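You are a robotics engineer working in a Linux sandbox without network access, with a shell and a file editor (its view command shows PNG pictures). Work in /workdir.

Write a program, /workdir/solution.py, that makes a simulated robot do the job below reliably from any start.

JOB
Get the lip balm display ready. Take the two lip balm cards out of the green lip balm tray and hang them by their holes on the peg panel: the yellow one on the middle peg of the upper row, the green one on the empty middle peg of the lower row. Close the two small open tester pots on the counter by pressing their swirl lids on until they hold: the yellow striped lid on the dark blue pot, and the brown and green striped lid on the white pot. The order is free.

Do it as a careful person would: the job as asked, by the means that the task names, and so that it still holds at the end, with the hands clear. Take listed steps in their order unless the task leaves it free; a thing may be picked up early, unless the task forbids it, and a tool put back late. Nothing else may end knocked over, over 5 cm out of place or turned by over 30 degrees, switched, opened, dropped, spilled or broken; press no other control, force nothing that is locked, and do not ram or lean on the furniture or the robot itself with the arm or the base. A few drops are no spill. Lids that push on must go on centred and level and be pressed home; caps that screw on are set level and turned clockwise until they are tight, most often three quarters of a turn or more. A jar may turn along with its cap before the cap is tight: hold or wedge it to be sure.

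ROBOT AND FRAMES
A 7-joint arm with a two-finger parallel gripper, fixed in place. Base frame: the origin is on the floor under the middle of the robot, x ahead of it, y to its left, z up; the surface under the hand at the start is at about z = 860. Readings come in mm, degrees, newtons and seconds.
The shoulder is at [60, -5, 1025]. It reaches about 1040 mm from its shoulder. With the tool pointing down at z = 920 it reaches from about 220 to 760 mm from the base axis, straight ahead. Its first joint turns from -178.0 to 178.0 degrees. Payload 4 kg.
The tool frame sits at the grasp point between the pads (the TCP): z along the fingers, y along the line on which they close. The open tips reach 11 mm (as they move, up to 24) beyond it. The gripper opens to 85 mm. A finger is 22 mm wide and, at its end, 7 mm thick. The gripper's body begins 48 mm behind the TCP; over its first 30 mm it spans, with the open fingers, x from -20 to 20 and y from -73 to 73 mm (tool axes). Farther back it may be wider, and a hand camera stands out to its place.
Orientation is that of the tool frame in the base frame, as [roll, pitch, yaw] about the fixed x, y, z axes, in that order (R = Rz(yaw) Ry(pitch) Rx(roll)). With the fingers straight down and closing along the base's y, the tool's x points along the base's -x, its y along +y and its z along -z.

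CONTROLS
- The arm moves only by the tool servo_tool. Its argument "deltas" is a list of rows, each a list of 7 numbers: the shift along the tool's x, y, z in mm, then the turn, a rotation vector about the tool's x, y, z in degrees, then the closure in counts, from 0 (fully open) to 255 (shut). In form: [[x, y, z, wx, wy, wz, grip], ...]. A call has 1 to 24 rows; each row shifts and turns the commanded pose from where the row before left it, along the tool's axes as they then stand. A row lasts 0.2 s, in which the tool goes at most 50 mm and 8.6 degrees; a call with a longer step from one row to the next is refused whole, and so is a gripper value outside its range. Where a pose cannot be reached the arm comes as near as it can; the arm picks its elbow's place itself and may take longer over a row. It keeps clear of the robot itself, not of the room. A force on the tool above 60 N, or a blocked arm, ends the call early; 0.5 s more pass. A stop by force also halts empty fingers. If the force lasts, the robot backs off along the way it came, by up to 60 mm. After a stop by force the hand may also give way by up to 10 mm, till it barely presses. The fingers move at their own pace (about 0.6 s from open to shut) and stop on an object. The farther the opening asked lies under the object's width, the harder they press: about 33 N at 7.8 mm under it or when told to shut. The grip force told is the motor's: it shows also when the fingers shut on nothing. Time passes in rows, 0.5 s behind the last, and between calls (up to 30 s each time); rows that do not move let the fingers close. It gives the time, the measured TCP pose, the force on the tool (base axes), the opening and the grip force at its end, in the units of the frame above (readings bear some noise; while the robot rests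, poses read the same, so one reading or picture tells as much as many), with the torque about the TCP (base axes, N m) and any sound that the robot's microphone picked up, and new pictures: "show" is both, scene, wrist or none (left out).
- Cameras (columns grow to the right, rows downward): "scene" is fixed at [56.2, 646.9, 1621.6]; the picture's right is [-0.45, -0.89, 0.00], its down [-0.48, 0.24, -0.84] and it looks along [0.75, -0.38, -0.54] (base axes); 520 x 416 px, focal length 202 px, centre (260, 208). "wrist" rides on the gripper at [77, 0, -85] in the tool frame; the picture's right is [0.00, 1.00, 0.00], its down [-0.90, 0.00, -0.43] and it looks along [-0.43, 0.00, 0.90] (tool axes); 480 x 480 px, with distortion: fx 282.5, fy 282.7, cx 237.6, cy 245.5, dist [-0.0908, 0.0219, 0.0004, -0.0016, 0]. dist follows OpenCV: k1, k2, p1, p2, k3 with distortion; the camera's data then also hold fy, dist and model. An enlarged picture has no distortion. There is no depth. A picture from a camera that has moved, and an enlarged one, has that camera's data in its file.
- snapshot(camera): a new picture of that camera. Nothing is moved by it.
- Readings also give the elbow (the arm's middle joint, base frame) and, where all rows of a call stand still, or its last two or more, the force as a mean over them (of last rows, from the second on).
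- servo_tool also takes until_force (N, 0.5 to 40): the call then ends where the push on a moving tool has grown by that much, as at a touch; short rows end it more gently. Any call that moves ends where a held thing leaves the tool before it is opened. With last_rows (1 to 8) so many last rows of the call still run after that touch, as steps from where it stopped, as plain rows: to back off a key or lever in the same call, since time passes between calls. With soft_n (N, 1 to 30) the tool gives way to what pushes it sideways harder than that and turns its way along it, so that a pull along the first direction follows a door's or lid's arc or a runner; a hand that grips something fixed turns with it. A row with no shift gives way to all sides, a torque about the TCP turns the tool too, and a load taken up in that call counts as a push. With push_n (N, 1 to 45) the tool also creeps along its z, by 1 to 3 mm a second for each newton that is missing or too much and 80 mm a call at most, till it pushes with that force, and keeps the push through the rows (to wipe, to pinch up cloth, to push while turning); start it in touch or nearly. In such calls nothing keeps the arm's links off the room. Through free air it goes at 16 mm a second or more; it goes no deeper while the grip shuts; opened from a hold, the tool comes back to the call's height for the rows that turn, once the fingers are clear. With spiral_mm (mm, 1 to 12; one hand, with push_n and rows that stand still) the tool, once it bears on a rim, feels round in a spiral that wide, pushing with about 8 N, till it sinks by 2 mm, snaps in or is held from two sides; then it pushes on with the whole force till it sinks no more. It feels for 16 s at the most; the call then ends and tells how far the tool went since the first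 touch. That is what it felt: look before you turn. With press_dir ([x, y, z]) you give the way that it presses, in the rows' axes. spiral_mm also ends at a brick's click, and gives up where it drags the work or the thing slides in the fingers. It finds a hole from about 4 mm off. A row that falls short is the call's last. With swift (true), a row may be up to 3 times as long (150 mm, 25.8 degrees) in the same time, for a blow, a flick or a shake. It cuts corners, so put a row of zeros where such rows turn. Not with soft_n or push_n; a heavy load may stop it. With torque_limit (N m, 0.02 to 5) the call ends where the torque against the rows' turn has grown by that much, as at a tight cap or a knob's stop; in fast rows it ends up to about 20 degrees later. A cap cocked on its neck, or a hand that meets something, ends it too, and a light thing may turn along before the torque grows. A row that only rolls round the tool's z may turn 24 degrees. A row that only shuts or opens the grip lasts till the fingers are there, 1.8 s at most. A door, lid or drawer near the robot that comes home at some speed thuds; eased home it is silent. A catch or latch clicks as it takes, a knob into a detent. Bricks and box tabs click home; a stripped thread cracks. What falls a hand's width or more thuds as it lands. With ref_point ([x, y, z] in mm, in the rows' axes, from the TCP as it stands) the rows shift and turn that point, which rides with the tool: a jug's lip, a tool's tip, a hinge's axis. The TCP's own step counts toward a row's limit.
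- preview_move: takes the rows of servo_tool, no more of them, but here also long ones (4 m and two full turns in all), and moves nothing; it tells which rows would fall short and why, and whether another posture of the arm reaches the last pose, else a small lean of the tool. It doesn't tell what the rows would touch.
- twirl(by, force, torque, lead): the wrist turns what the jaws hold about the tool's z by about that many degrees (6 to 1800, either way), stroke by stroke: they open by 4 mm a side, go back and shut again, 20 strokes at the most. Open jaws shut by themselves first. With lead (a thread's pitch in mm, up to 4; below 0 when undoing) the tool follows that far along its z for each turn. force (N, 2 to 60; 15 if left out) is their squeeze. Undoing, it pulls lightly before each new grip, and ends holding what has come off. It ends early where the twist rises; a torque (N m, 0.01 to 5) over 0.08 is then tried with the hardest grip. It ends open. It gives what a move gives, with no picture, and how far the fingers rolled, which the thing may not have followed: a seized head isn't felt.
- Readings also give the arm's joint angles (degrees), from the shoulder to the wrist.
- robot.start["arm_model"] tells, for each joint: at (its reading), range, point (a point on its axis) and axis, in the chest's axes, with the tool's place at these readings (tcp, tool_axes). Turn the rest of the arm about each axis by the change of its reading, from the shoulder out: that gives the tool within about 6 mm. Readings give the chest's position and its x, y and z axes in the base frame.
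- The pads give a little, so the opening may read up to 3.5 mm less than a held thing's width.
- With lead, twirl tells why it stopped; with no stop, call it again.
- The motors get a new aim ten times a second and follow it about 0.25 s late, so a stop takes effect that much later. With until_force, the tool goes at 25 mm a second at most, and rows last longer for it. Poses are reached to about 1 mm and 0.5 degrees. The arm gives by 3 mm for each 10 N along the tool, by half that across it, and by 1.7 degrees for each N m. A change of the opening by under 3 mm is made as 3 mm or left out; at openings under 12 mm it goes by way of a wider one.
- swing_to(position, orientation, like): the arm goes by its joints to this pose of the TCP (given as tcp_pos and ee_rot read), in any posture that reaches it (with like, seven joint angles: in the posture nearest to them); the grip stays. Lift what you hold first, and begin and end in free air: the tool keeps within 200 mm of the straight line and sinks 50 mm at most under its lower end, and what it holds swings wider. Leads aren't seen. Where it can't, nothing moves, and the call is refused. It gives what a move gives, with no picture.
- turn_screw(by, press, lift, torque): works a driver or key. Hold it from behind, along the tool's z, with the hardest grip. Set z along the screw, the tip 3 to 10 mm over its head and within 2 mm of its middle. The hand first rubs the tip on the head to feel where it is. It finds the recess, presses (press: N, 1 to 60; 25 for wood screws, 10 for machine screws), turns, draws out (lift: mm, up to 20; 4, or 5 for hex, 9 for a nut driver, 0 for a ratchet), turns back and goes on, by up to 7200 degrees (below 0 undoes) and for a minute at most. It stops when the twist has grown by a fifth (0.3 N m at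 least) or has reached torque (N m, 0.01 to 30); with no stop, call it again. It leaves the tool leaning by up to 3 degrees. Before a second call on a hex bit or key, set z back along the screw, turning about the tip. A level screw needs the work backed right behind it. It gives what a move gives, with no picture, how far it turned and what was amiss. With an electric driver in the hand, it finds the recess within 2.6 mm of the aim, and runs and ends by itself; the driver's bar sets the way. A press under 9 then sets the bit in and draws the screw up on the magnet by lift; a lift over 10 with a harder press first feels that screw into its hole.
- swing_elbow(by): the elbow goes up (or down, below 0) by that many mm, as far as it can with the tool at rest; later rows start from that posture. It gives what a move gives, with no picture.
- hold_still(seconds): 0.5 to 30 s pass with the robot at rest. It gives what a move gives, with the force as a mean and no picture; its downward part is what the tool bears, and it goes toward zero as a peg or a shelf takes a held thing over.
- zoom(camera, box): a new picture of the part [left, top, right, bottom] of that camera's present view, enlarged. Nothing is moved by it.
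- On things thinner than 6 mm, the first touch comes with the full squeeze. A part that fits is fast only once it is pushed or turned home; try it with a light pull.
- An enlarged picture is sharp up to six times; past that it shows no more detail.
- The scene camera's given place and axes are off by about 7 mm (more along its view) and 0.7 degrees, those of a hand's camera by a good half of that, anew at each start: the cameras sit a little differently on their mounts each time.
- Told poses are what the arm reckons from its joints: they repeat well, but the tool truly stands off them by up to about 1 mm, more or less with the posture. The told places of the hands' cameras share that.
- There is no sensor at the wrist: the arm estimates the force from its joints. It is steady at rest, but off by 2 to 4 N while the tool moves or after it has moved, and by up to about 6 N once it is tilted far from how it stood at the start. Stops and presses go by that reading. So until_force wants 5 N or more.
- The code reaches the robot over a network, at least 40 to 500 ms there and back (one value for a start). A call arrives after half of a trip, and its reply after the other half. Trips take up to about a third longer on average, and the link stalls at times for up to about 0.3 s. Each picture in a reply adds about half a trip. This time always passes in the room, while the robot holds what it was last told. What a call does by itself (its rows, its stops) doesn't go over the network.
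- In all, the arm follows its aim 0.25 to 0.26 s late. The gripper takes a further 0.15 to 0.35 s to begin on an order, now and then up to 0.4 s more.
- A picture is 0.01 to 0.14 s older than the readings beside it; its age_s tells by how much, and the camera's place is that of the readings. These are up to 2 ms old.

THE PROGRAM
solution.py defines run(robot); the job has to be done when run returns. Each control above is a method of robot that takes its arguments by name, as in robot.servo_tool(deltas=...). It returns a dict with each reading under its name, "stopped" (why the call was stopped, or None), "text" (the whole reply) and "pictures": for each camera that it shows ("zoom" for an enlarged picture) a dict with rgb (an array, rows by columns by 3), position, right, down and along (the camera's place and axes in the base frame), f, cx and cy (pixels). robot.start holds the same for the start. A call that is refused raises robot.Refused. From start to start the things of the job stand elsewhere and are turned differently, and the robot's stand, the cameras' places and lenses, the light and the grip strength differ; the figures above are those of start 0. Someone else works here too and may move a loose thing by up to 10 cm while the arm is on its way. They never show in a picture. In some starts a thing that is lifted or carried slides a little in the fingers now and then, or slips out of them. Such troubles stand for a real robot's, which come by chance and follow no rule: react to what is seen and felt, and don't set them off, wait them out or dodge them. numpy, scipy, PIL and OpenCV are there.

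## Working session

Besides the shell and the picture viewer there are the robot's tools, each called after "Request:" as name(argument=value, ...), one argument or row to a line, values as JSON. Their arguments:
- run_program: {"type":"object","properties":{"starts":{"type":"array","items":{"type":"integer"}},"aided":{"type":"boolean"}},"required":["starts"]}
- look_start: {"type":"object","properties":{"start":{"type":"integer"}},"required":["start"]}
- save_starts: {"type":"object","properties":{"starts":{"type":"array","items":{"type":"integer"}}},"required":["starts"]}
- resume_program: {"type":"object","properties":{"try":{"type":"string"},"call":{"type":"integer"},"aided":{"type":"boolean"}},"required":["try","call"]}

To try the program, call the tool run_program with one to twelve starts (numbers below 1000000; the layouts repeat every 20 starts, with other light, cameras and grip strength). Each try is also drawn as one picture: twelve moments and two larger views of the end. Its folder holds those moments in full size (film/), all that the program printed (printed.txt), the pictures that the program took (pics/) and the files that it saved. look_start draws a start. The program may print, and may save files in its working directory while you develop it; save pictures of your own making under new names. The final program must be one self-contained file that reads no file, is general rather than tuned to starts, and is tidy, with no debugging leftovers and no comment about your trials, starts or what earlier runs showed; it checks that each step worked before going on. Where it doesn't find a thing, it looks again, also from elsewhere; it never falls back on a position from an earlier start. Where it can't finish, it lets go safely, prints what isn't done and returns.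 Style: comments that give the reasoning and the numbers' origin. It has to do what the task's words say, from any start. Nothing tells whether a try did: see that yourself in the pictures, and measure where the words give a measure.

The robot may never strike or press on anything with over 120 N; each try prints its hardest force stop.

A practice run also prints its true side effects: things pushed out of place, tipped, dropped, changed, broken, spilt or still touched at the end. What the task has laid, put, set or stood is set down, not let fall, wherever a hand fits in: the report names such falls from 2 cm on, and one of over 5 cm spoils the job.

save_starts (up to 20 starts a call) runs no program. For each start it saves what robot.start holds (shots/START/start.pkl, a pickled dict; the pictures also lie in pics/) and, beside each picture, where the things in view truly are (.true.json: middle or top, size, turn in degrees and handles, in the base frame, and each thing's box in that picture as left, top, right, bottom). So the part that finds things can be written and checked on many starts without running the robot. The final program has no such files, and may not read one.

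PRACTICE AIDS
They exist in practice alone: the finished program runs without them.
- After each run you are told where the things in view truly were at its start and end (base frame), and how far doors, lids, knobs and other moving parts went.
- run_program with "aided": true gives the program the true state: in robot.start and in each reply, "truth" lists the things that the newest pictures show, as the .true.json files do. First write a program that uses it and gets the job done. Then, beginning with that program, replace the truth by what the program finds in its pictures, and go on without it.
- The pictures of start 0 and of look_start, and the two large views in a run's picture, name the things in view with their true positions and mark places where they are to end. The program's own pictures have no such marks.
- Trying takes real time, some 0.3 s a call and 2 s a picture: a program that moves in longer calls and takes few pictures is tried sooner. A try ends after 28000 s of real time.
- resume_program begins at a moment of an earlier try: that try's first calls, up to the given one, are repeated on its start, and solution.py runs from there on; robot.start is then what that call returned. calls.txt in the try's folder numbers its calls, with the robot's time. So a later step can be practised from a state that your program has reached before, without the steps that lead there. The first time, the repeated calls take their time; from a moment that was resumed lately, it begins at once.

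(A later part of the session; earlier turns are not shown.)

Request:
run_program(
  starts=[215,212,3,16],
  aided=true,
)

```text
start 215: the program ran to its end; ended at 288 s after 148 calls; force stops 0; side effects: tester tipped; tester was pushed out of place; picture: runs/061_start215/film.png
truly, at the start (base frame, mm): lemon lip balm middle [430.0, 337.0, 880.0], turned -89.0 degrees; upper middle peg top [868.0, 160.0, 1360.0], turned -90.0 degrees; mint lip balm middle [430.0, 235.0, 880.0], turned -89.0 degrees; lower middle peg top [845.0, 160.0, 1180.0], turned -90.0 degrees; lemon lip balm tester middle [288.0, 225.0, 866.0], turned -114.0 degrees; mint lip balm tester middle [313.0, 83.0, 866.0], turned -154.0 degrees; price checker switch middle [456.0, -112.0, 899.0], turned to 12.0 degrees (shut -12.0, open 12.0); mint swirl lid middle [310.0, 0.0, 873.0], turned -90.0 degrees; void key middle [456.0, -190.0, 898.0], slid to -0.0 (shut 0.0, open 3.0); clear key middle [456.0, -250.0, 898.0], slid to -0.0 (shut 0.0, open 3.0); lip balm tray middle [430.0, 230.0, 890.0], turned -90.0 degrees; returns bin middle [660.0, 60.0, 902.0], turned -90.0 degrees
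truly, at the end (base frame, mm): 
truly, parts that move: price checker switch turns from -12 (shut) to 12 (open) degrees: 12 at the start, 12 to 12 on the way, 12 at the end; void key slides from 0 (shut) to 3 (open) mm: -0 at the start, -0 to -0 on the way, -0 at the end; clear key slides from 0 (shut) to 3 (open) mm: -0 at the start, -0 to -0 on the way, -0 at the end; label printer lid turns from 0 (shut) to 110 (open) degrees: -0 at the start, -0 to -0 on the way, -0 at the end; print key slides from 0 (shut) to 3 (open) mm: -0 at the start, -0 to -0 on the way, -0 at the end; top stock chest drawer slides from 0 (shut) to 615 (open) mm: 0 at the start, 0 to 0 on the way, 0 at the end; second stock chest drawer slides from 0 (shut) to 615 (open) mm: 0 at the start, 0 to 0 on the way, 0 at the end; left counter cupboard door turns from 0 (shut) to 108 (open) degrees: 0 at the start, 0 to 0 on the way, 0 at the end
n lid: it slipped out of the fingers
LIES [ -3. -50.  25.] tilt 0 0 found [-89.3 -27.9]
brown and green lid: the white pot was not found
RESULT brown and green lid the white pot was not found drops 2
 calls 148 t 287.8

start 212: the program ran to its end; ended at 392 s after 192 calls; force stops 0; side effects: none; picture: runs/061_start212/film.png
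truly, at the start (base frame, mm): lemon lip balm middle [549.0, -72.0, 880.0], turned -134.0 degrees; upper middle peg top [727.0, -501.0, 1360.0], turned -135.0 degrees; mint lip balm middle [477.0, -144.0, 880.0], turned -134.0 degrees; lower middle peg top [711.0, -484.0, 1180.0], turned -135.0 degrees; lemon lip balm tester middle [320.0, -3.0, 866.0], turned 19.0 degrees; mint lip balm tester middle [294.0, -71.0, 866.0], turned 55.0 degrees; lemon swirl lid middle [488.0, 49.0, 873.0], turned -135.0 degrees; lip balm tray middle [473.0, -148.0, 890.0], turned -135.0 degrees; mint swirl lid middle [219.0, -219.0, 873.0], turned -135.0 degrees
truly, at the end (base frame, mm): lemon lip balm middle [549.0, -72.0, 880.0], turned -134.0 degrees; upper middle peg top [727.0, -501.0, 1360.0], turned -135.0 degrees; mint lip balm middle [477.0, -144.0, 880.0], turned -134.0 degrees; lower middle peg top [711.0, -484.0, 1180.0], turned -135.0 degrees; lemon lip balm tester middle [318.0, -3.0, 866.0], turned 19.0 degrees; mint lip balm tester middle [295.0, -66.0, 866.0], turned 57.0 degrees; mint swirl lid middle [295.0, -84.0, 880.0], turned -96.0 degrees; lemon swirl lid middle [318.0, -3.0, 884.0], turned -84.0 degrees; lip balm tray middle [473.0, -148.0, 890.0], turned -135.0 degrees; top stock chest drawer middle [554.0, -144.0, 744.0], slid to 0.0 (shut 0.0, open 615.0)
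truly, parts that move: price checker switch turns from -12 (shut) to 12 (open) degrees: 12 at the start, 12 to 12 on the way, 12 at the end; void key slides from 0 (shut) to 3 (open) mm: -0 at the start, -0 to -0 on the way, -0 at the end; top stock chest drawer slides from 0 (shut) to 615 (open) mm: 0 at the start, 0 to 0 on the way, 0 at the end; second stock chest drawer slides from 0 (shut) to 615 (open) mm: 0 at the start, 0 to 0 on the way, 0 at the end; clear key slides from 0 (shut) to 3 (open) mm: -0 at the start, -0 to -0 on the way, -0 at the end; left counter cupboard door turns from 0 (shut) to 108 (open) degrees: 0 at the start, 0 to 0 on the way, 0 at the end
pped out of the fingers
LIES [  0. -18.  14.] tilt 33 0 found False
brown and green lid: the brown and green lid was not found
RESULT brown and green lid the brown and green lid was not found drops 1
 calls 192 t 392.3

start 3: the program ran to its end; ended at 320 s after 189 calls; force stops 0; side effects: tester tipped; tester was pushed out of place; picture: runs/061_start3/film.png
truly, at the start (base frame, mm): lemon lip balm middle [648.0, 337.0, 880.0], turned -89.0 degrees; upper middle peg top [918.0, 160.0, 1360.0], turned -90.0 degrees; mint lip balm middle [648.0, 235.0, 880.0], turned -89.0 degrees; lower middle peg top [895.0, 160.0, 1180.0], turned -90.0 degrees; lemon lip balm tester middle [304.0, 339.0, 866.0], turned -153.0 degrees; mint lip balm tester middle [333.0, 162.0, 866.0], turned 135.0 degrees; price checker switch middle [506.0, -112.0, 899.0], turned to 12.0 degrees (shut -12.0, open 12.0); void key middle [506.0, -190.0, 898.0], slid to -0.0 (shut 0.0, open 3.0); clear key middle [506.0, -250.0, 898.0], slid to -0.0 (shut 0.0, open 3.0); mint swirl lid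 middle [360.0, 0.0, 873.0], turned -90.0 degrees; lip balm tray middle [648.0, 230.0, 890.0], turned -90.0 degrees; label printer lid middle [698.0, -450.0, 950.0], turned to -0.0 degrees (shut 0.0, open 110.0)
truly, at the end (base frame, mm): lemon lip balm middle [648.0, 337.0, 880.0], turned -89.0 degrees; upper middle peg top [918.0, 160.0, 1360.0], turned -90.0 degrees; mint lip balm middle [648.0, 235.0, 880.0], turned -89.0 degrees; lower middle peg top [895.0, 160.0, 1180.0], turned -90.0 degrees; lemon lip balm tester middle [303.0, 295.0, 866.0], turned 167.0 degrees; mint lip balm tester middle [332.0, 164.0, 866.0], turned 136.0 degrees; lemon swirl lid middle [397.0, 463.0, 871.0], turned 9.0 degrees; mint swirl lid middle [337.0, 147.0, 880.0], turned -65.0 degrees; memo pad middle [660.0, 625.0, 926.0], turned -90.0 degrees; memo pad middle [673.0, 621.0, 926.0], turned -90.0 degrees; sealed pencil tin middle [677.0, 621.0, 1185.0], turned -96.0 degrees; memo pad middle [686.0, 625.0, 926.0], turned -90.0 degrees; memo pad box middle [673.0, 638.0, 916.0], turned -90.0 degrees; memo pad middle [699.0, 621.0, 926.0], turned -90.0 degrees; lip balm tray middle [648.0, 230.0, 890.0], turned -90.0 degrees; pencil tin tray middle [687.0, 708.0, 1225.0], turned -90.0 degrees
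truly, parts that move: price checker switch turns from -12 (shut) to 12 (open) degrees: 12 at the start, 12 to 12 on the way, 12 at the end; void key slides from 0 (shut) to 3 (open) mm: -0 at the start, -0 to -0 on the way, -0 at the end; clear key slides from 0 (shut) to 3 (open) mm: -0 at the start, -0 to -0 on the way, -0 at the end; label printer lid turns from 0 (shut) to 110 (open) degrees: -0 at the start, -0 to -0 on the way, -0 at the end
pped out of the fingers
LIES [  5. -17.  14.] tilt 33 0 found False
brown and green lid: the brown and green lid was not found
RESULT brown and green lid the brown and green lid was not found drops 1
 calls 189 t 319.4

start 16: the program ran to its end; ended at 392 s after 233 calls; force stops 1, the hardest at 60 N; side effects: none; picture: runs/061_start16/film.png
truly, at the start (base frame, mm): lemon lip balm middle [567.0, 337.0, 880.0], turned -89.0 degrees; upper middle peg top [918.0, 160.0, 1360.0], turned -90.0 degrees; mint lip balm middle [567.0, 235.0, 880.0], turned -89.0 degrees; lower middle peg top [895.0, 160.0, 1180.0], turned -90.0 degrees; lemon lip balm tester middle [434.0, 253.0, 866.0], turned -163.0 degrees; mint lip balm tester middle [395.0, 64.0, 866.0], turned -61.0 degrees; price checker switch middle [506.0, -112.0, 899.0], turned to 12.0 degrees (shut -12.0, open 12.0); void key middle [506.0, -190.0, 898.0], slid to -0.0 (shut 0.0, open 3.0); clear key middle [506.0, -250.0, 898.0], slid to -0.0 (shut 0.0, open 3.0); mint swirl lid middle [360.0, 0.0, 873.0], turned -90.0 degrees; lip balm tray middle [567.0, 230.0, 890.0], turned -90.0 degrees; returns bin middle [797.0, 60.0, 902.0], turned -90.0 degrees
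truly, at the end (base frame, mm): lemon lip balm middle [567.0, 337.0, 880.0], turned -89.0 degrees; upper middle peg top [918.0, 160.0, 1360.0], turned -90.0 degrees; mint lip balm middle [567.0, 235.0, 880.0], turned -89.0 degrees; lower middle peg top [895.0, 160.0, 1180.0], turned -90.0 degrees; lemon lip balm tester middle [421.0, 264.0, 866.0], turned -176.0 degrees; mint lip balm tester middle [394.0, 65.0, 866.0], turned -61.0 degrees; mint swirl lid middle [394.0, 65.0, 883.0], turned -139.0 degrees; lemon swirl lid middle [446.0, 237.0, 871.0], turned -156.0 degrees; lip balm tray middle [567.0, 230.0, 890.0], turned -90.0 degrees; returns bin middle [797.0, 60.0, 902.0], turned -90.0 degrees
truly, parts that move: price checker switch turns from -12 (shut) to 12 (open) degrees: 12 at the start, 12 to 12 on the way, 12 at the end; void key slides from 0 (shut) to 3 (open) mm: -0 at the start, -0 to -0 on the way, -0 at the end; clear key slides from 0 (shut) to 3 (open) mm: -0 at the start, -0 to -0 on the way, -0 at the end; print key slides from 0 (shut) to 3 (open) mm: -0 at the start, -0 to -0 on the way, -0 at the end
LIES [ 0. -1. 18.] tilt 0 0 found [-1.   0.4]
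brown and green lid: the lid did not hold
LIES [-60.  48.   7.] tilt 0 0 found [-0.6 -0.6]
RESULT brown and green lid None drops 3
 calls 233 t 391.9
```

```bash
cd /workdir && for f in runs/061_*/log.txt; do echo $f; grep "^[^ ]\|^ seated\|^ holds" $f | cut -c1-150; done
```

```text
runs/061_start16/log.txt
LIES [-74. 127.   7.] tilt 0 0 found [-0.1 -0.4]
DROP carry row 4 of 6
yellow lid: it slipped out of the fingers
LIES [ 25. -27.   5.] tilt 130 0 found False
yellow lid: the yellow lid was not found
RESULT yellow lid the yellow lid was not found drops 1
LIES [-35. -64.   7.] tilt 0 0 found [-0.5 -0.1]
DROP carry row 4 of 6
brown and green lid: it slipped out of the fingers
LIES [ -4. -17.  14.] tilt 34 0 found [1.2 7.3]
 holds 0.45588235294117646 0.31343283582089554 None
brown and green lid: the lid did not hold
LIES [-59.  46.   7.] tilt 0 0 found [-0.5 -0.7]
DROP carry row 5 of 6
brown and green lid: it slipped out of the fingers
LIES [ 0.  0. 18.] tilt 0 0 found [-1.3 -0.4]
 holds 0.9444444444444444 0.4782608695652174 False
brown and green lid: the lid did not hold
LIES [-61.  49.   7.] tilt 0 0 found [-1.  -0.5]
DROP enter row 1 of 2
brown and green lid: it slipped out of the fingers
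LIES [ 0. -1. 18.] tilt 0 0 found [-1.   0.4]
 holds 0.9722222222222222 0.4925373134328358 False
brown and green lid: the lid did not hold
LIES [-60.  48.   7.] tilt 0 0 found [-0.6 -0.6]
 seated [-0.   0.6  0. ] 0.9
 holds 0.4027777777777778 0.9846153846153847 True
RESULT brown and green lid None drops 3
runs/061_start212/log.txt
LIES [168.  52.   7.] tilt 0 0 found [0.1 1. ]
DROP carry row 6 of 8
yellow lid: it slipped out of the fingers
LIES [19. -4. 14.] tilt 33 0 found [-7.7  1.8]
 holds 0.4861111111111111 0.6197183098591549 None
yellow lid: the lid did not hold
LIES [82. -5.  7.] tilt 0 0 found [-0.  -0.1]
DROP carry row 3 of 4
yellow lid: it slipped out of the fingers
LIES [ 0.  0. 18.] tilt 0 0 found False
yellow lid: the yellow lid was not found
RESULT yellow lid the yellow lid was not found drops 2
LIES [ -75. -148.    7.] tilt 0 0 found [-0.2 -0.1]
DROP carry row 6 of 8
brown and green lid: it slipped out of the fingers
LIES [  0. -18.  14.] tilt 33 0 found False
brown and green lid: the brown and green lid was not found
RESULT brown and green lid the brown and green lid was not found drops 1
runs/061_start215/log.txt
LIES [ 22. 155.   7.] tilt 0 0 found [0.5 0.2]
DROP carry row 7 of 8
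yellow lid: it slipped out of the fingers
LIES [ 0.  0. 18.] tilt 0 0 found False
yellow lid: the yellow lid was not found
RESULT yellow lid the yellow lid was not found drops 1
LIES [ -3. -83.   7.] tilt 0 0 found [-0.1 -0.4]
DROP carry row 1 of 8
brown and green lid: it slipped out of the fingers
LIES [ -4. -50.   7.] tilt 0 0 found [ 0.6 -0.7]
DROP carry row 3 of 4
brown and green lid: it slipped out of the fingers
LIES [ -3. -50.  25.] tilt 0 0 found [-89.3 -27.9]
brown and green lid: the white pot was not found
RESULT brown and green lid the white pot was not found drops 2
runs/061_start3/log.txt
LIES [56. 41.  7.] tilt 0 0 found [ 0.2 -0.9]
DROP carry row 2 of 4
yellow lid: it slipped out of the fingers
LIES [18.  9. 14.] tilt 30 0 found [-6.1 -3.4]
 holds 0.40298507462686567 0.6349206349206349 None
yellow lid: the lid did not hold
LIES [60. 53.  7.] tilt 0 0 found [-0.2 -1.2]
DROP enter row 0 of 2
yellow lid: it slipped out of the fingers
LIES [ 94. 168.   5.] tilt 130 180 found False
yellow lid: the yellow lid was not found
RESULT yellow lid the yellow lid was not found drops 2
LIES [  27. -162.    7.] tilt 0 0 found [-1.1 -0.8]
DROP carry row 6 of 8
brown and green lid: it slipped out of the fingers
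LIES [  5. -17.  14.] tilt 33 0 found False
brown and green lid: the brown and green lid was not found
RESULT brown and green lid the brown and green lid was not found drops 1
```

```bash
cd /workdir && ls && wc -l src/* && cat src/0_doc.py src/a_head.py src/b_view.py src/c_round.py
```

```text
aided.py
build.sh
dev.py
dev_tail.py
e1.py
e2.py
e3.py
exp_common.py
final.sh
kin.py
lg.sh
lib0.py
mont.py
old
pics
runs
shots
show.py
solution.py
src
st.py
start0
summ.py
t1.py
t10.py
t11.py
t12.py
t13.py
t14.py
t15.py
t16.py
t17.py
t18.py
t19.py
t2.py
t20.py
t21.py
t22.py
t23.py
t3.py
t4.py
t5.py
t6.py
t7.py
t8.py
t9.py
t_common.py
tp.py
tr.sh
u1.py
u2.py
u3.py
u4.py
u5.py
u6.py
u7.py
v
w1.py
w2.py
x1.py
x10.py
x11.py
x12.py
x13.py
x14.py
x15.py
x2.py
x3.py
x4.py
x5.py
x6.py
x7.py
x8.py
x9.py
xb.py
    7 src/0_doc.py
   86 src/a_head.py
  292 src/b_view.py
   79 src/c_round.py
  116 src/d_card.py
  223 src/e_arm.py
  148 src/f_station.py
  321 src/g_hang.py
  236 src/h_close.py
   39 src/i_run.py
 1547 total
"""Hang two lip balm cards on their pegs and press the lids on two tester pots.

All is found with the hand's camera, by fitting the things' known outlines to its pictures.
Each step looks at what it did, and starts afresh when a thing has moved or slipped.
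Lengths are in mm, angles in degrees, forces in newtons.
"""

import warnings
from collections import namedtuple
from contextlib import suppress
from itertools import product

import cv2
import numpy as np
from scipy import ndimage
from scipy.spatial.transform import Rotation

COUNTER = 860.0
UP = np.array([0.0, 0.0, 1.0])


# ---------------------------------------------------------------- geometry

def turn(axis, degrees):
    return Rotation.from_euler(axis, degrees, degrees=True).as_matrix()


def heading(vector):
    return float(np.degrees(np.arctan2(vector[1], vector[0])))


def length(vector):
    return float(np.linalg.norm(vector))


def angle_between(first, second):
    return float(np.degrees(np.arctan2(length(np.cross(first, second)), first @ second)))


def apart(places, distance):
    """The places without those that lie near an earlier one."""
    kept = []
    for place in places:
        if all(length((place - other)[:2]) > distance for other in kept):
            kept.append(place)
    return kept


class Pose(namedtuple("Pose", "p R")):
    """A frame: its origin p and its axes, the columns of R."""

    def at(self, points):
        """Points given in this frame, in the frame around it."""
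        return np.asarray(points, float) @ self.R.T + self.p

    def __mul__(self, inner):
        return Pose(self.at(inner.p), self.R @ inner.R)

    def inverse(self):
        return Pose(-self.R.T @ self.p, self.R.T)

    def shifted(self, offset):
        return Pose(self.p + offset, self.R)

    def backed(self, distance):
        return self.shifted(-distance * self.R[:, 2])

    def changed(self, step):
        """Shifted by step[:3] and turned by step[3:], both in its own axes."""
        spin = Rotation.from_rotvec(step[3:], degrees=True).as_matrix()
        return Pose(self.at(step[:3]), self.R @ spin)

    def step_to(self, other):
        spin = Rotation.from_matrix(self.R.T @ other.R).as_rotvec(degrees=True)
        return np.r_[self.R.T @ (other.p - self.p), spin]


def upright(point, yaw=0.0):
    return Pose(np.array(point, float), turn("z", yaw))


ORIGIN = upright([0, 0, 0])


def hand_axes(yaw, pitch=0.0):
    """Fingers down with the camera towards yaw, then raised that way by pitch."""
    return turn("z", yaw) @ turn("y", -pitch) @ np.diag([1.0, -1.0, -1.0])


def tool_pose(reply):
    axes = Rotation.from_euler("xyz", reply["ee_rot"], degrees=True).as_matrix()
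    return Pose(np.array(reply["tcp_pos"], float), axes)


# ---------------------------------------------------------------- pictures

class View:
    """A wrist picture with its camera. Colours are relative to the counter's."""

    def __init__(self, picture, mount=ORIGIN, mount_error=ORIGIN, white=200.0, opening=np.inf):
        self.opening = opening
        self.rgb = (picture["rgb"] / white).astype(np.float32)
        axes = np.column_stack([picture["right"], picture["down"], picture["along"]])
        told = Pose(np.array(picture["position"], float), axes)
        self.tool = told * mount.inverse()
        self.camera = told * mount_error
        self.focal = np.array([picture["f"], picture.get("fy", picture["f"])])
        self.centre = np.array([picture["cx"], picture["cy"]])
        self.dist = np.array(picture.get("dist", np.zeros(5)), float)

    def local(self, points):
        return (np.asarray(points, float) - self.camera.p) @ self.camera.R

    def pixels(self, points):
        local = self.local(points)
        depth = np.maximum(local[..., 2], 1.0)
        # Far outside the picture the lens polynomial means nothing.
        x, y = np.clip(local[..., 0] / depth, -2, 2), np.clip(local[..., 1] / depth, -2, 2)
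        k1, k2, p1, p2, k3 = self.dist
        r2 = x * x + y * y
        gain = 1 + r2 * (k1 + r2 * (k2 + r2 * k3))
        bent = np.stack([x * gain + 2 * p1 * x * y + p2 * (r2 + 2 * x * x),
                         y * gain + 2 * p2 * x * y + p1 * (r2 + 2 * y * y)], -1)
        return bent * self.focal + self.centre

    def rays(self, pixels):
        matrix = np.array([[self.focal[0], 0, self.centre[0]],
                           [0, self.focal[1], self.centre[1]], [0, 0, 1]])
        flat = cv2.undistortPoints(np.array(pixels, float).reshape(-1, 1, 2), matrix, self.dist)
        return np.c_[flat[:, 0], np.ones(len(flat))] @ self.camera.R.T

    def shows(self, points):
        """Which points lie in the picture and are not hidden by the gripper."""
        x, y, z = np.moveaxis(self.local(points), -1, 0)
        pixels = self.pixels(points)
        inside = np.all((pixels > 2) & (pixels < np.array(self.rgb.shape[1::-1]) - 3), -1) & (z > 1)
        # The finger tips, 115 to 130 mm from the lens, rise the higher in the picture
        # the more they are shut; the palm fills its bottom.
        above = y < np.interp(self.opening, [30, 60, 85], [0.08, 0.11, 0.17]) * z
        between = (np.abs(x) < self.opening / 2 / 130 * z) & (y < 0.55 * z)
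        return inside & (above | between)

    def colours(self, points):
        return sample(self.rgb, self.pixels(points))


def sample(image, pixels):
    """An image's values at any array of pixel places."""
    count = pixels.size // 2
    rows = np.resize(pixels.astype(np.float32), (count // 1024 + 1, 1024, 2))
    values = cv2.remap(image, rows, None, cv2.INTER_LINEAR, borderMode=cv2.BORDER_REPLICATE)
    return values.reshape(-1, *image.shape[2:])[:count].reshape(pixels.shape[:-1] + image.shape[2:])


# An outline is an array of points on a thing's edges, each with a second point
# 1 mm farther along the edge.

def line(start, end, spacing=4.0):
    start, end = np.array(start, float), np.array(end, float)
    size = length(end - start)
    points = np.linspace(start, end, max(2, int(size / spacing) + 1))
    return np.stack([points, points + (end - start) / size], 1)


def arc(centre, radius, first=0, last=360, spacing=10):
    angles = np.radians(np.arange(first + spacing / 2, last, spacing))
    out = np.c_[np.cos(angles), np.sin(angles), 0 * angles]
    points = centre + radius * out
    return np.stack([points, points + np.cross(UP, out)], 1)


def mirrored(*parts):
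    """The outlines together with their mirror images in the plane y = 0."""
    half = np.concatenate(parts)
    return np.concatenate([half, half * [1, -1, 1]])


def across(view, edges):
    """Where edges lie in a picture, their normals there, and pixels per mm."""
    pixels = view.pixels(edges)
    along = pixels[:, 1] - pixels[:, 0]
    along /= np.linalg.norm(along, axis=1, keepdims=True) + 1e-9
    scale = view.focal[0] / np.maximum(view.local(edges[:, 0])[:, 2], 1.0)
    return pixels[:, 0], along[:, ::-1] * [1, -1], scale


def contrast(view, pixels, normals, scale, gap=0.12):
    """The colour step between gap mm on either side of edges, over about 1 mm along them."""
    along = normals[..., ::-1] * [1, -1] * np.maximum(0.4 * scale, 1.0)[..., None]
    gap = normals * np.maximum(gap * scale, 1.0)[..., None]
    step = sum(sample(view.rgb, pixels + k * along + gap) - sample(view.rgb, pixels + k * along - gap)
               for k in (-1, 0, 1))
    return np.linalg.norm(step, axis=-1) / 3


def edge_scores(views, outline, pose, offsets, clear, gap):
    """How much contrast an outline lies on at each of these offsets."""
    edges = pose.at(outline)
    score = np.zeros(len(offsets))
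    for view in views:
        shown = edges[view.shows(edges[:, 0])]
        if len(shown):
            _, normals, scale = across(view, shown)
            steps = contrast(view, view.pixels(shown[:, 0] + offsets[:, None]), normals, scale, gap)
            score += np.tanh(steps / clear).sum(1)
    return score


def slide_outline(views, outline, pose, offsets, clear=0.1, gap=0.12):
    """The pose shifted by that offset at which the outline lies on most contrast."""
    return pose.shifted(offsets[np.argmax(edge_scores(views, outline, pose, offsets, clear, gap))])


def grid(*axes):
    """All combinations of the given x, y and z values."""
    return np.stack(np.meshgrid(*axes, indexing="ij"), -1).reshape(-1, len(axes)).astype(float)


def span(reach, spacing):
    count = int(round(reach / spacing))
    return np.arange(-count, count + 1) * spacing


def fit_outline(views, outline, pose, spread, reaches, clear=0.1):
    """Move an outline onto the edges nearby, searching less far each time.

    spread tells how far the pose may be off in each of its six freedoms (0 holds
    one fixed), clear the contrast of a good edge. Returns the pose and the share
    of the outline in view that ends on an edge.
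    """
    spread = np.array(spread, float)
    free, step, support = spread > 0, np.zeros(6), 0.0
    for reach in reaches:
        found = []
        for view in views:
            edges = pose.changed(step).at(outline)
            shown = view.shows(edges[:, 0])
            if shown.sum() < 4:
                continue
            pixels, normals, scale = across(view, edges[shown])
            reach_px = np.maximum(reach * scale, 2.0)
            shifts = np.linspace(-1, 1, 41)[:, None] * reach_px
            steps = contrast(view, pixels + shifts[..., None] * normals, normals, scale)
            best = np.argmax(steps * (1 - 0.5 * (shifts / reach_px) ** 2), 0)
            peak = steps[best, np.arange(len(best))]
            # The middle of the peak's upper part is steadier than its top.
            near = np.abs(np.arange(41)[:, None] - best) <= 10
            mass = np.maximum(steps - 0.6 * peak, 0) * near + 1e-9
            shift = (mass * shifts).sum(0) / mass.sum(0)
            found.append((view, outline[shown, 0], pixels + shift[:, None] * normals,
                          normals / reach_px[:, None], np.minimum(peak / clear, 1.0)))
        if not found:
            return pose, 0.0
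        weights = np.concatenate([item[-1] for item in found])

        def misses(step):
            moved = pose.changed(step)
            return np.concatenate([((view.pixels(moved.at(points)) - hits) * normals).sum(1)
                                   for view, points, hits, normals, _ in found])

        for _ in range(4):
            miss = misses(step)
            slopes = np.column_stack([(misses(step + 0.01 * unit) - miss) / 0.01 for unit in np.eye(6)[free]])
            trust = weights / (0.25 ** 2 + miss ** 2)
            normal = slopes.T @ (slopes * trust[:, None]) + np.diag(spread[free] ** -2)
            step[free] -= np.linalg.solve(normal, slopes.T @ (trust * miss) + step[free] / spread[free] ** 2)
        support = float(np.mean((np.abs(misses(step)) < 0.35) & (weights > 0.5)))
    return pose.changed(step), support


# The open fingers as the wrist camera sees them: the end of each pad with its
# rounded corner, and its lower edge (tool axes).
FINGERS = mirrored(line([10.0, 43.5, 9.5], [10.0, 48.0, 9.5], 0.5),
                   line([7.0, 42.5, 11.0], [-5.0, 42.5, 11.0], 1.5),
                   line([-11.0, 42.5, 2.0], [-11.0, 42.5, -14.0], 2.0))


def find_mount_error(pictures, mount):
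    """How the camera is shifted and rolled on its mount, seen from the open fingers.

    The fingers are the same in all pictures, so keeping each pixel's brightest
    value leaves them dark on a light ground.
    """
    view = View(dict(pictures[0], rgb=np.max([p["rgb"] for p in pictures], 0)), mount)
    fingers = mount.inverse().at(FINGERS)
    offsets = grid(span(9, 0.6), span(9, 0.6), span(15, 1.5)) @ view.camera.R.T
    pose = slide_outline([view], fingers, view.camera, offsets, 0.5)
    pose, support = fit_outline([view], fingers, pose, [3, 3, 3, 0, 0, 1], (1.5, 1.0, 0.8), 0.15)
    return pose.inverse() * view.camera if support > 0.5 else ORIGIN


def find_white(pictures):
    """The counter's colour: of all light things it is the least warm large one."""
    rgb = np.concatenate([p["rgb"][:280].reshape(-1, 3) for p in pictures]).astype(float)
    # Overexposed pixels have lost their colour.
    rgb = rgb[rgb.max(1) < 250]
    light = rgb[rgb.sum(1) > 0.75 * np.percentile(rgb.sum(1), 90)]
    coolness = light[:, 2] / light[:, 0]
    return np.median(light[coolness >= np.percentile(coolness, 75)], 0)


# Glare adds grey, so colours are told apart by differences, not by ratios.

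def yellowness(rgb):
    """Counts the brown tray and the beige floor as nothing."""
    red, green, blue = np.moveaxis(rgb, -1, 0)
    return green - blue - np.abs(red - green)


def lemonness(rgb):
    """The yellow card holds 0.35 times as much blue as red, the yellow returns bin only 0.2."""
    return np.minimum(yellowness(rgb), 2.5 * (rgb[..., 2] - 0.23 * rgb[..., 0]))


def greenness(rgb):
    return rgb[..., 1] - rgb[..., 0]


def brightness(rgb):
    return rgb.mean(-1)


def tint(rgb):
    return rgb.max(-1) - rgb.min(-1)


def ink(rgb):
    """How dark the fine print is in a picture, where it stands well inside white paper."""
    grey, soft = brightness(rgb), cv2.GaussianBlur(rgb, (0, 0), 3.5)
    paper = cv2.morphologyEx(grey, cv2.MORPH_CLOSE, np.ones((11, 11))) + 1e-3
    white = (tint(soft) < 0.12) & (brightness(soft) > np.maximum(0.42 * ndimage.maximum_filter(grey, 25), 0.25))
    # The grain alone makes up to 0.03.
    return cv2.GaussianBlur((1 - grey / paper) * ndimage.minimum_filter(white, 9), (0, 0), 1.5) - 0.03


def plan(view, height, spacing, centre=None, reach=450):
    """A picture redrawn as a level map: its points, their colours, which are in view."""
    if centre is None:
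        ray = view.rays([[view.centre[0], 0.7 * view.centre[1]]])[0]
        centre = view.camera.p + ray * (height - view.camera.p[2]) / min(ray[2], -0.3)
    steps = span(reach, spacing)
    points = grid(centre[0] + steps, centre[1] + steps, [height]).reshape(len(steps), len(steps), 3)
    return points, view.colours(points), view.shows(points)


def peaks(score, least, apart):
    """Indices of a map's local peaks, best first."""
    top = (score == ndimage.maximum_filter(score, apart)) & (score > least)
    return sorted(map(tuple, np.argwhere(top)), key=lambda index: -score[index])


class Pattern:
    """Points of a thing where a colour measure is high, and others where it is low.

    The measure is cut off at full, so that a match scores 1 at best in any light.
    A flat thing's pattern shows only on the side that it is facing.
    """

    def __init__(self, measure, full, high, low, facing=(0, 0, 0)):
        self.facing = np.array(facing)
        self.measure = lambda view: cv2.GaussianBlur(np.clip(measure(view.rgb) / full, 0, 1) - 0.5, (0, 0), 1.0)
        self.points = np.concatenate([high, low])
        self.weights = np.r_[np.full(len(high), 1 / len(high)), np.full(len(low), -1 / len(low))]

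    def patches(self, view, height, size):
        """Places at one height where the measure is high over about size mm, with their scores."""
        points, _, shown = plan(view, height, size / 10)
        score = cv2.GaussianBlur(sample(self.measure(view) + 0.5, view.pixels(points)) * shown, (0, 0), 5)
        return [(float(score[index]), points[index]) for index in peaks(score, 0.12, 15)]

    def match(self, views, pose, spread, rounds=12, count=400):
        """The best pose near a given one and its score, by ever narrower random trials."""
        chance = np.random.default_rng(0)
        maps = [self.measure(view) for view in views]
        steps = chance.normal(size=(4 * count, 6)) * spread
        for _ in range(rounds):
            spins = Rotation.from_rotvec(steps[:, 3:], degrees=True).as_matrix()
            points = pose.at(self.points @ spins.transpose(0, 2, 1) + steps[:, None, :3])
            faces = spins @ self.facing @ pose.R.T
            scores = np.mean([(sample(values, view.pixels(points)) * view.shows(points)) @ self.weights
                              * (faces @ (view.camera.p - pose.p) >= 0) for view, values in zip(views, maps)], 0)
            best = steps[np.argsort(-scores)[:count // 10]]
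            mixes = chance.integers(len(best), size=(3, count))
            steps = np.r_[best, best[mixes[0] // 2] + 0.6 * (best[mixes[1]] - best[mixes[2]])]
        return pose.changed(best[0]), float(scores.max())

# ---------------------------------------------------------------- lids and pots

Round = namedtuple("Round", "name is_lid")
YELLOW_LID = Round("yellow lid", True)
GREEN_LID = Round("brown and green lid", True)
BLUE_POT = Round("dark blue pot", False)
WHITE_POT = Round("white pot", False)


def spot_round_things(view):
    """For each lid and pot, the places in a wide picture that look like it, with scores."""
    spacing = 2.0
    points, rgb, shown = plan(view, COUNTER + 10, spacing)
    rgb = cv2.GaussianBlur(rgb, (0, 0), 0.6)

    def ring(radius):
        shifts = arc(np.zeros(3), radius / spacing, spacing=45)[:, 0, :2]
        return np.array([cv2.warpAffine(rgb, np.array([[1, 0, x], [0, 1, y]]), rgb.shape[:2])
                         for x, y in shifts])

    # They stand on bare counter, whose shade and tinge vary a little; colours count relative to it.
    ground = np.maximum(np.median(ring(29), 0), 0.55)
    shade = brightness(ground)[..., None]
    ground = np.clip(ground, 0.95 * shade, 1.05 * shade)
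    core, band, wall, rim, shadow, around = (ring(radius) / ground for radius in (6, 9.5, 13, 15.5, 19, 29))
    body = (core + band + wall) / 3
    light = np.minimum(brightness(core), brightness(around))
    spoilt = 2 * tint(around) + np.maximum(0.8 - brightness(around), 0)
    spoilt += 0.1 * spoilt.mean(0)
    scores = {
        YELLOW_LID: 0.22 - np.abs(yellowness(body) - 0.22) - spoilt,
        GREEN_LID: np.maximum(greenness(body), 0) + 0.2 * (1 - brightness(body)) - spoilt
        - 0.3 * np.abs(brightness(core) - brightness(band)),
        BLUE_POT: light - np.minimum(brightness(wall), brightness(rim)) - tint(core) - spoilt,
        WHITE_POT: np.minimum(light, brightness(wall) + 0.05) - brightness(shadow) - 0.2 * (tint(body) + spoilt),
    }
    spots = {}
    for kind, by_direction in scores.items():
        # Two of the eight directions may be spoilt by a neighbour or by the counter's edge.
        score = np.where(shown, np.sort(by_direction, 0)[2:5].mean(0), -1)
        spots[kind] = [(float(score[index]), points[index] - 10 * UP) for index in peaks(score, 0.02, 15)[:8]]
    return spots


# Their frames stand on the counter, x towards the camera, which sees the near half of
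# each ring. A lid is widest 2.3 mm over its rim. A pot's rings are its foot, its
# shoulder, its neck and the balm in it.
LID_EDGES = arc([0, 0, 2.3], 16.1, -100, 100, 5)
POT_WALL = np.concatenate([arc([0, 0, 0.3], 15.9, -80, 80, 5), arc([0, 0, 8.0], 15.9, -100, 100, 5)])
POT_EDGES = np.concatenate([POT_WALL, arc([0, 0, 12.1], 12.5), arc([0, 0, 12.3], 11.0)])


def fit_round(view, edges, place, reach):
    """Where a lid or pot stands within reach of a place, and its share of matched edges."""
    pose = upright(place, heading(view.camera.p - place))
    for far, spacing in ((reach, 0.8), (1.2, 0.3)):
        offsets = grid(span(far, spacing), span(far, spacing), [0])
        pose = slide_outline([view], edges, pose, offsets, 0.15, 0.6 * spacing)
    pose, support = fit_outline([view], edges, pose, [2, 2, 0, 0, 0, 0], (1.0, 0.6), 0.04)
    return pose.p, support


def identify_round(view, place):
    """Which lid or pot stands there, by its stripes and the colours of flank and middle."""
    pose = upright(place, heading(view.camera.p - place))
    flank = view.colours(pose.at(arc([0, 0, 7], 14.5, -80, 80)[:, 0])).mean(0)
    middle = view.colours(pose.at(grid(span(5, 0.5), span(5, 0.5), [14])))
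    # The colours of a pot's balm scatter by 0.05 at most, those of a swirl by 0.3 or more.
    if length(middle.std(0)) < 0.14:
        # The blue pot is a quarter as bright as its balm, the white one three quarters.
        shade = brightness(flank) / (brightness(middle).mean() + 1e-3)
        is_pot = brightness(middle).mean() > 0.65 and yellowness(flank) < 0.1
        return (WHITE_POT if shade > 0.5 else BLUE_POT) if is_pot else None
    cone = view.colours(pose.at([arc([0, 0, 27 - 1.5 * radius], radius)[:, 0] for radius in range(4, 14)]))
    # From ring to ring a swirl changes by about 0.3, a stain, coin or key by under 0.1.
    if np.median(np.linalg.norm(np.diff(cone, axis=0), axis=-1).mean(0)) < 0.15:
        return None
    return YELLOW_LID if yellowness(flank) > 0.1 else GREEN_LID if greenness(middle).mean() > 0.04 else None
```

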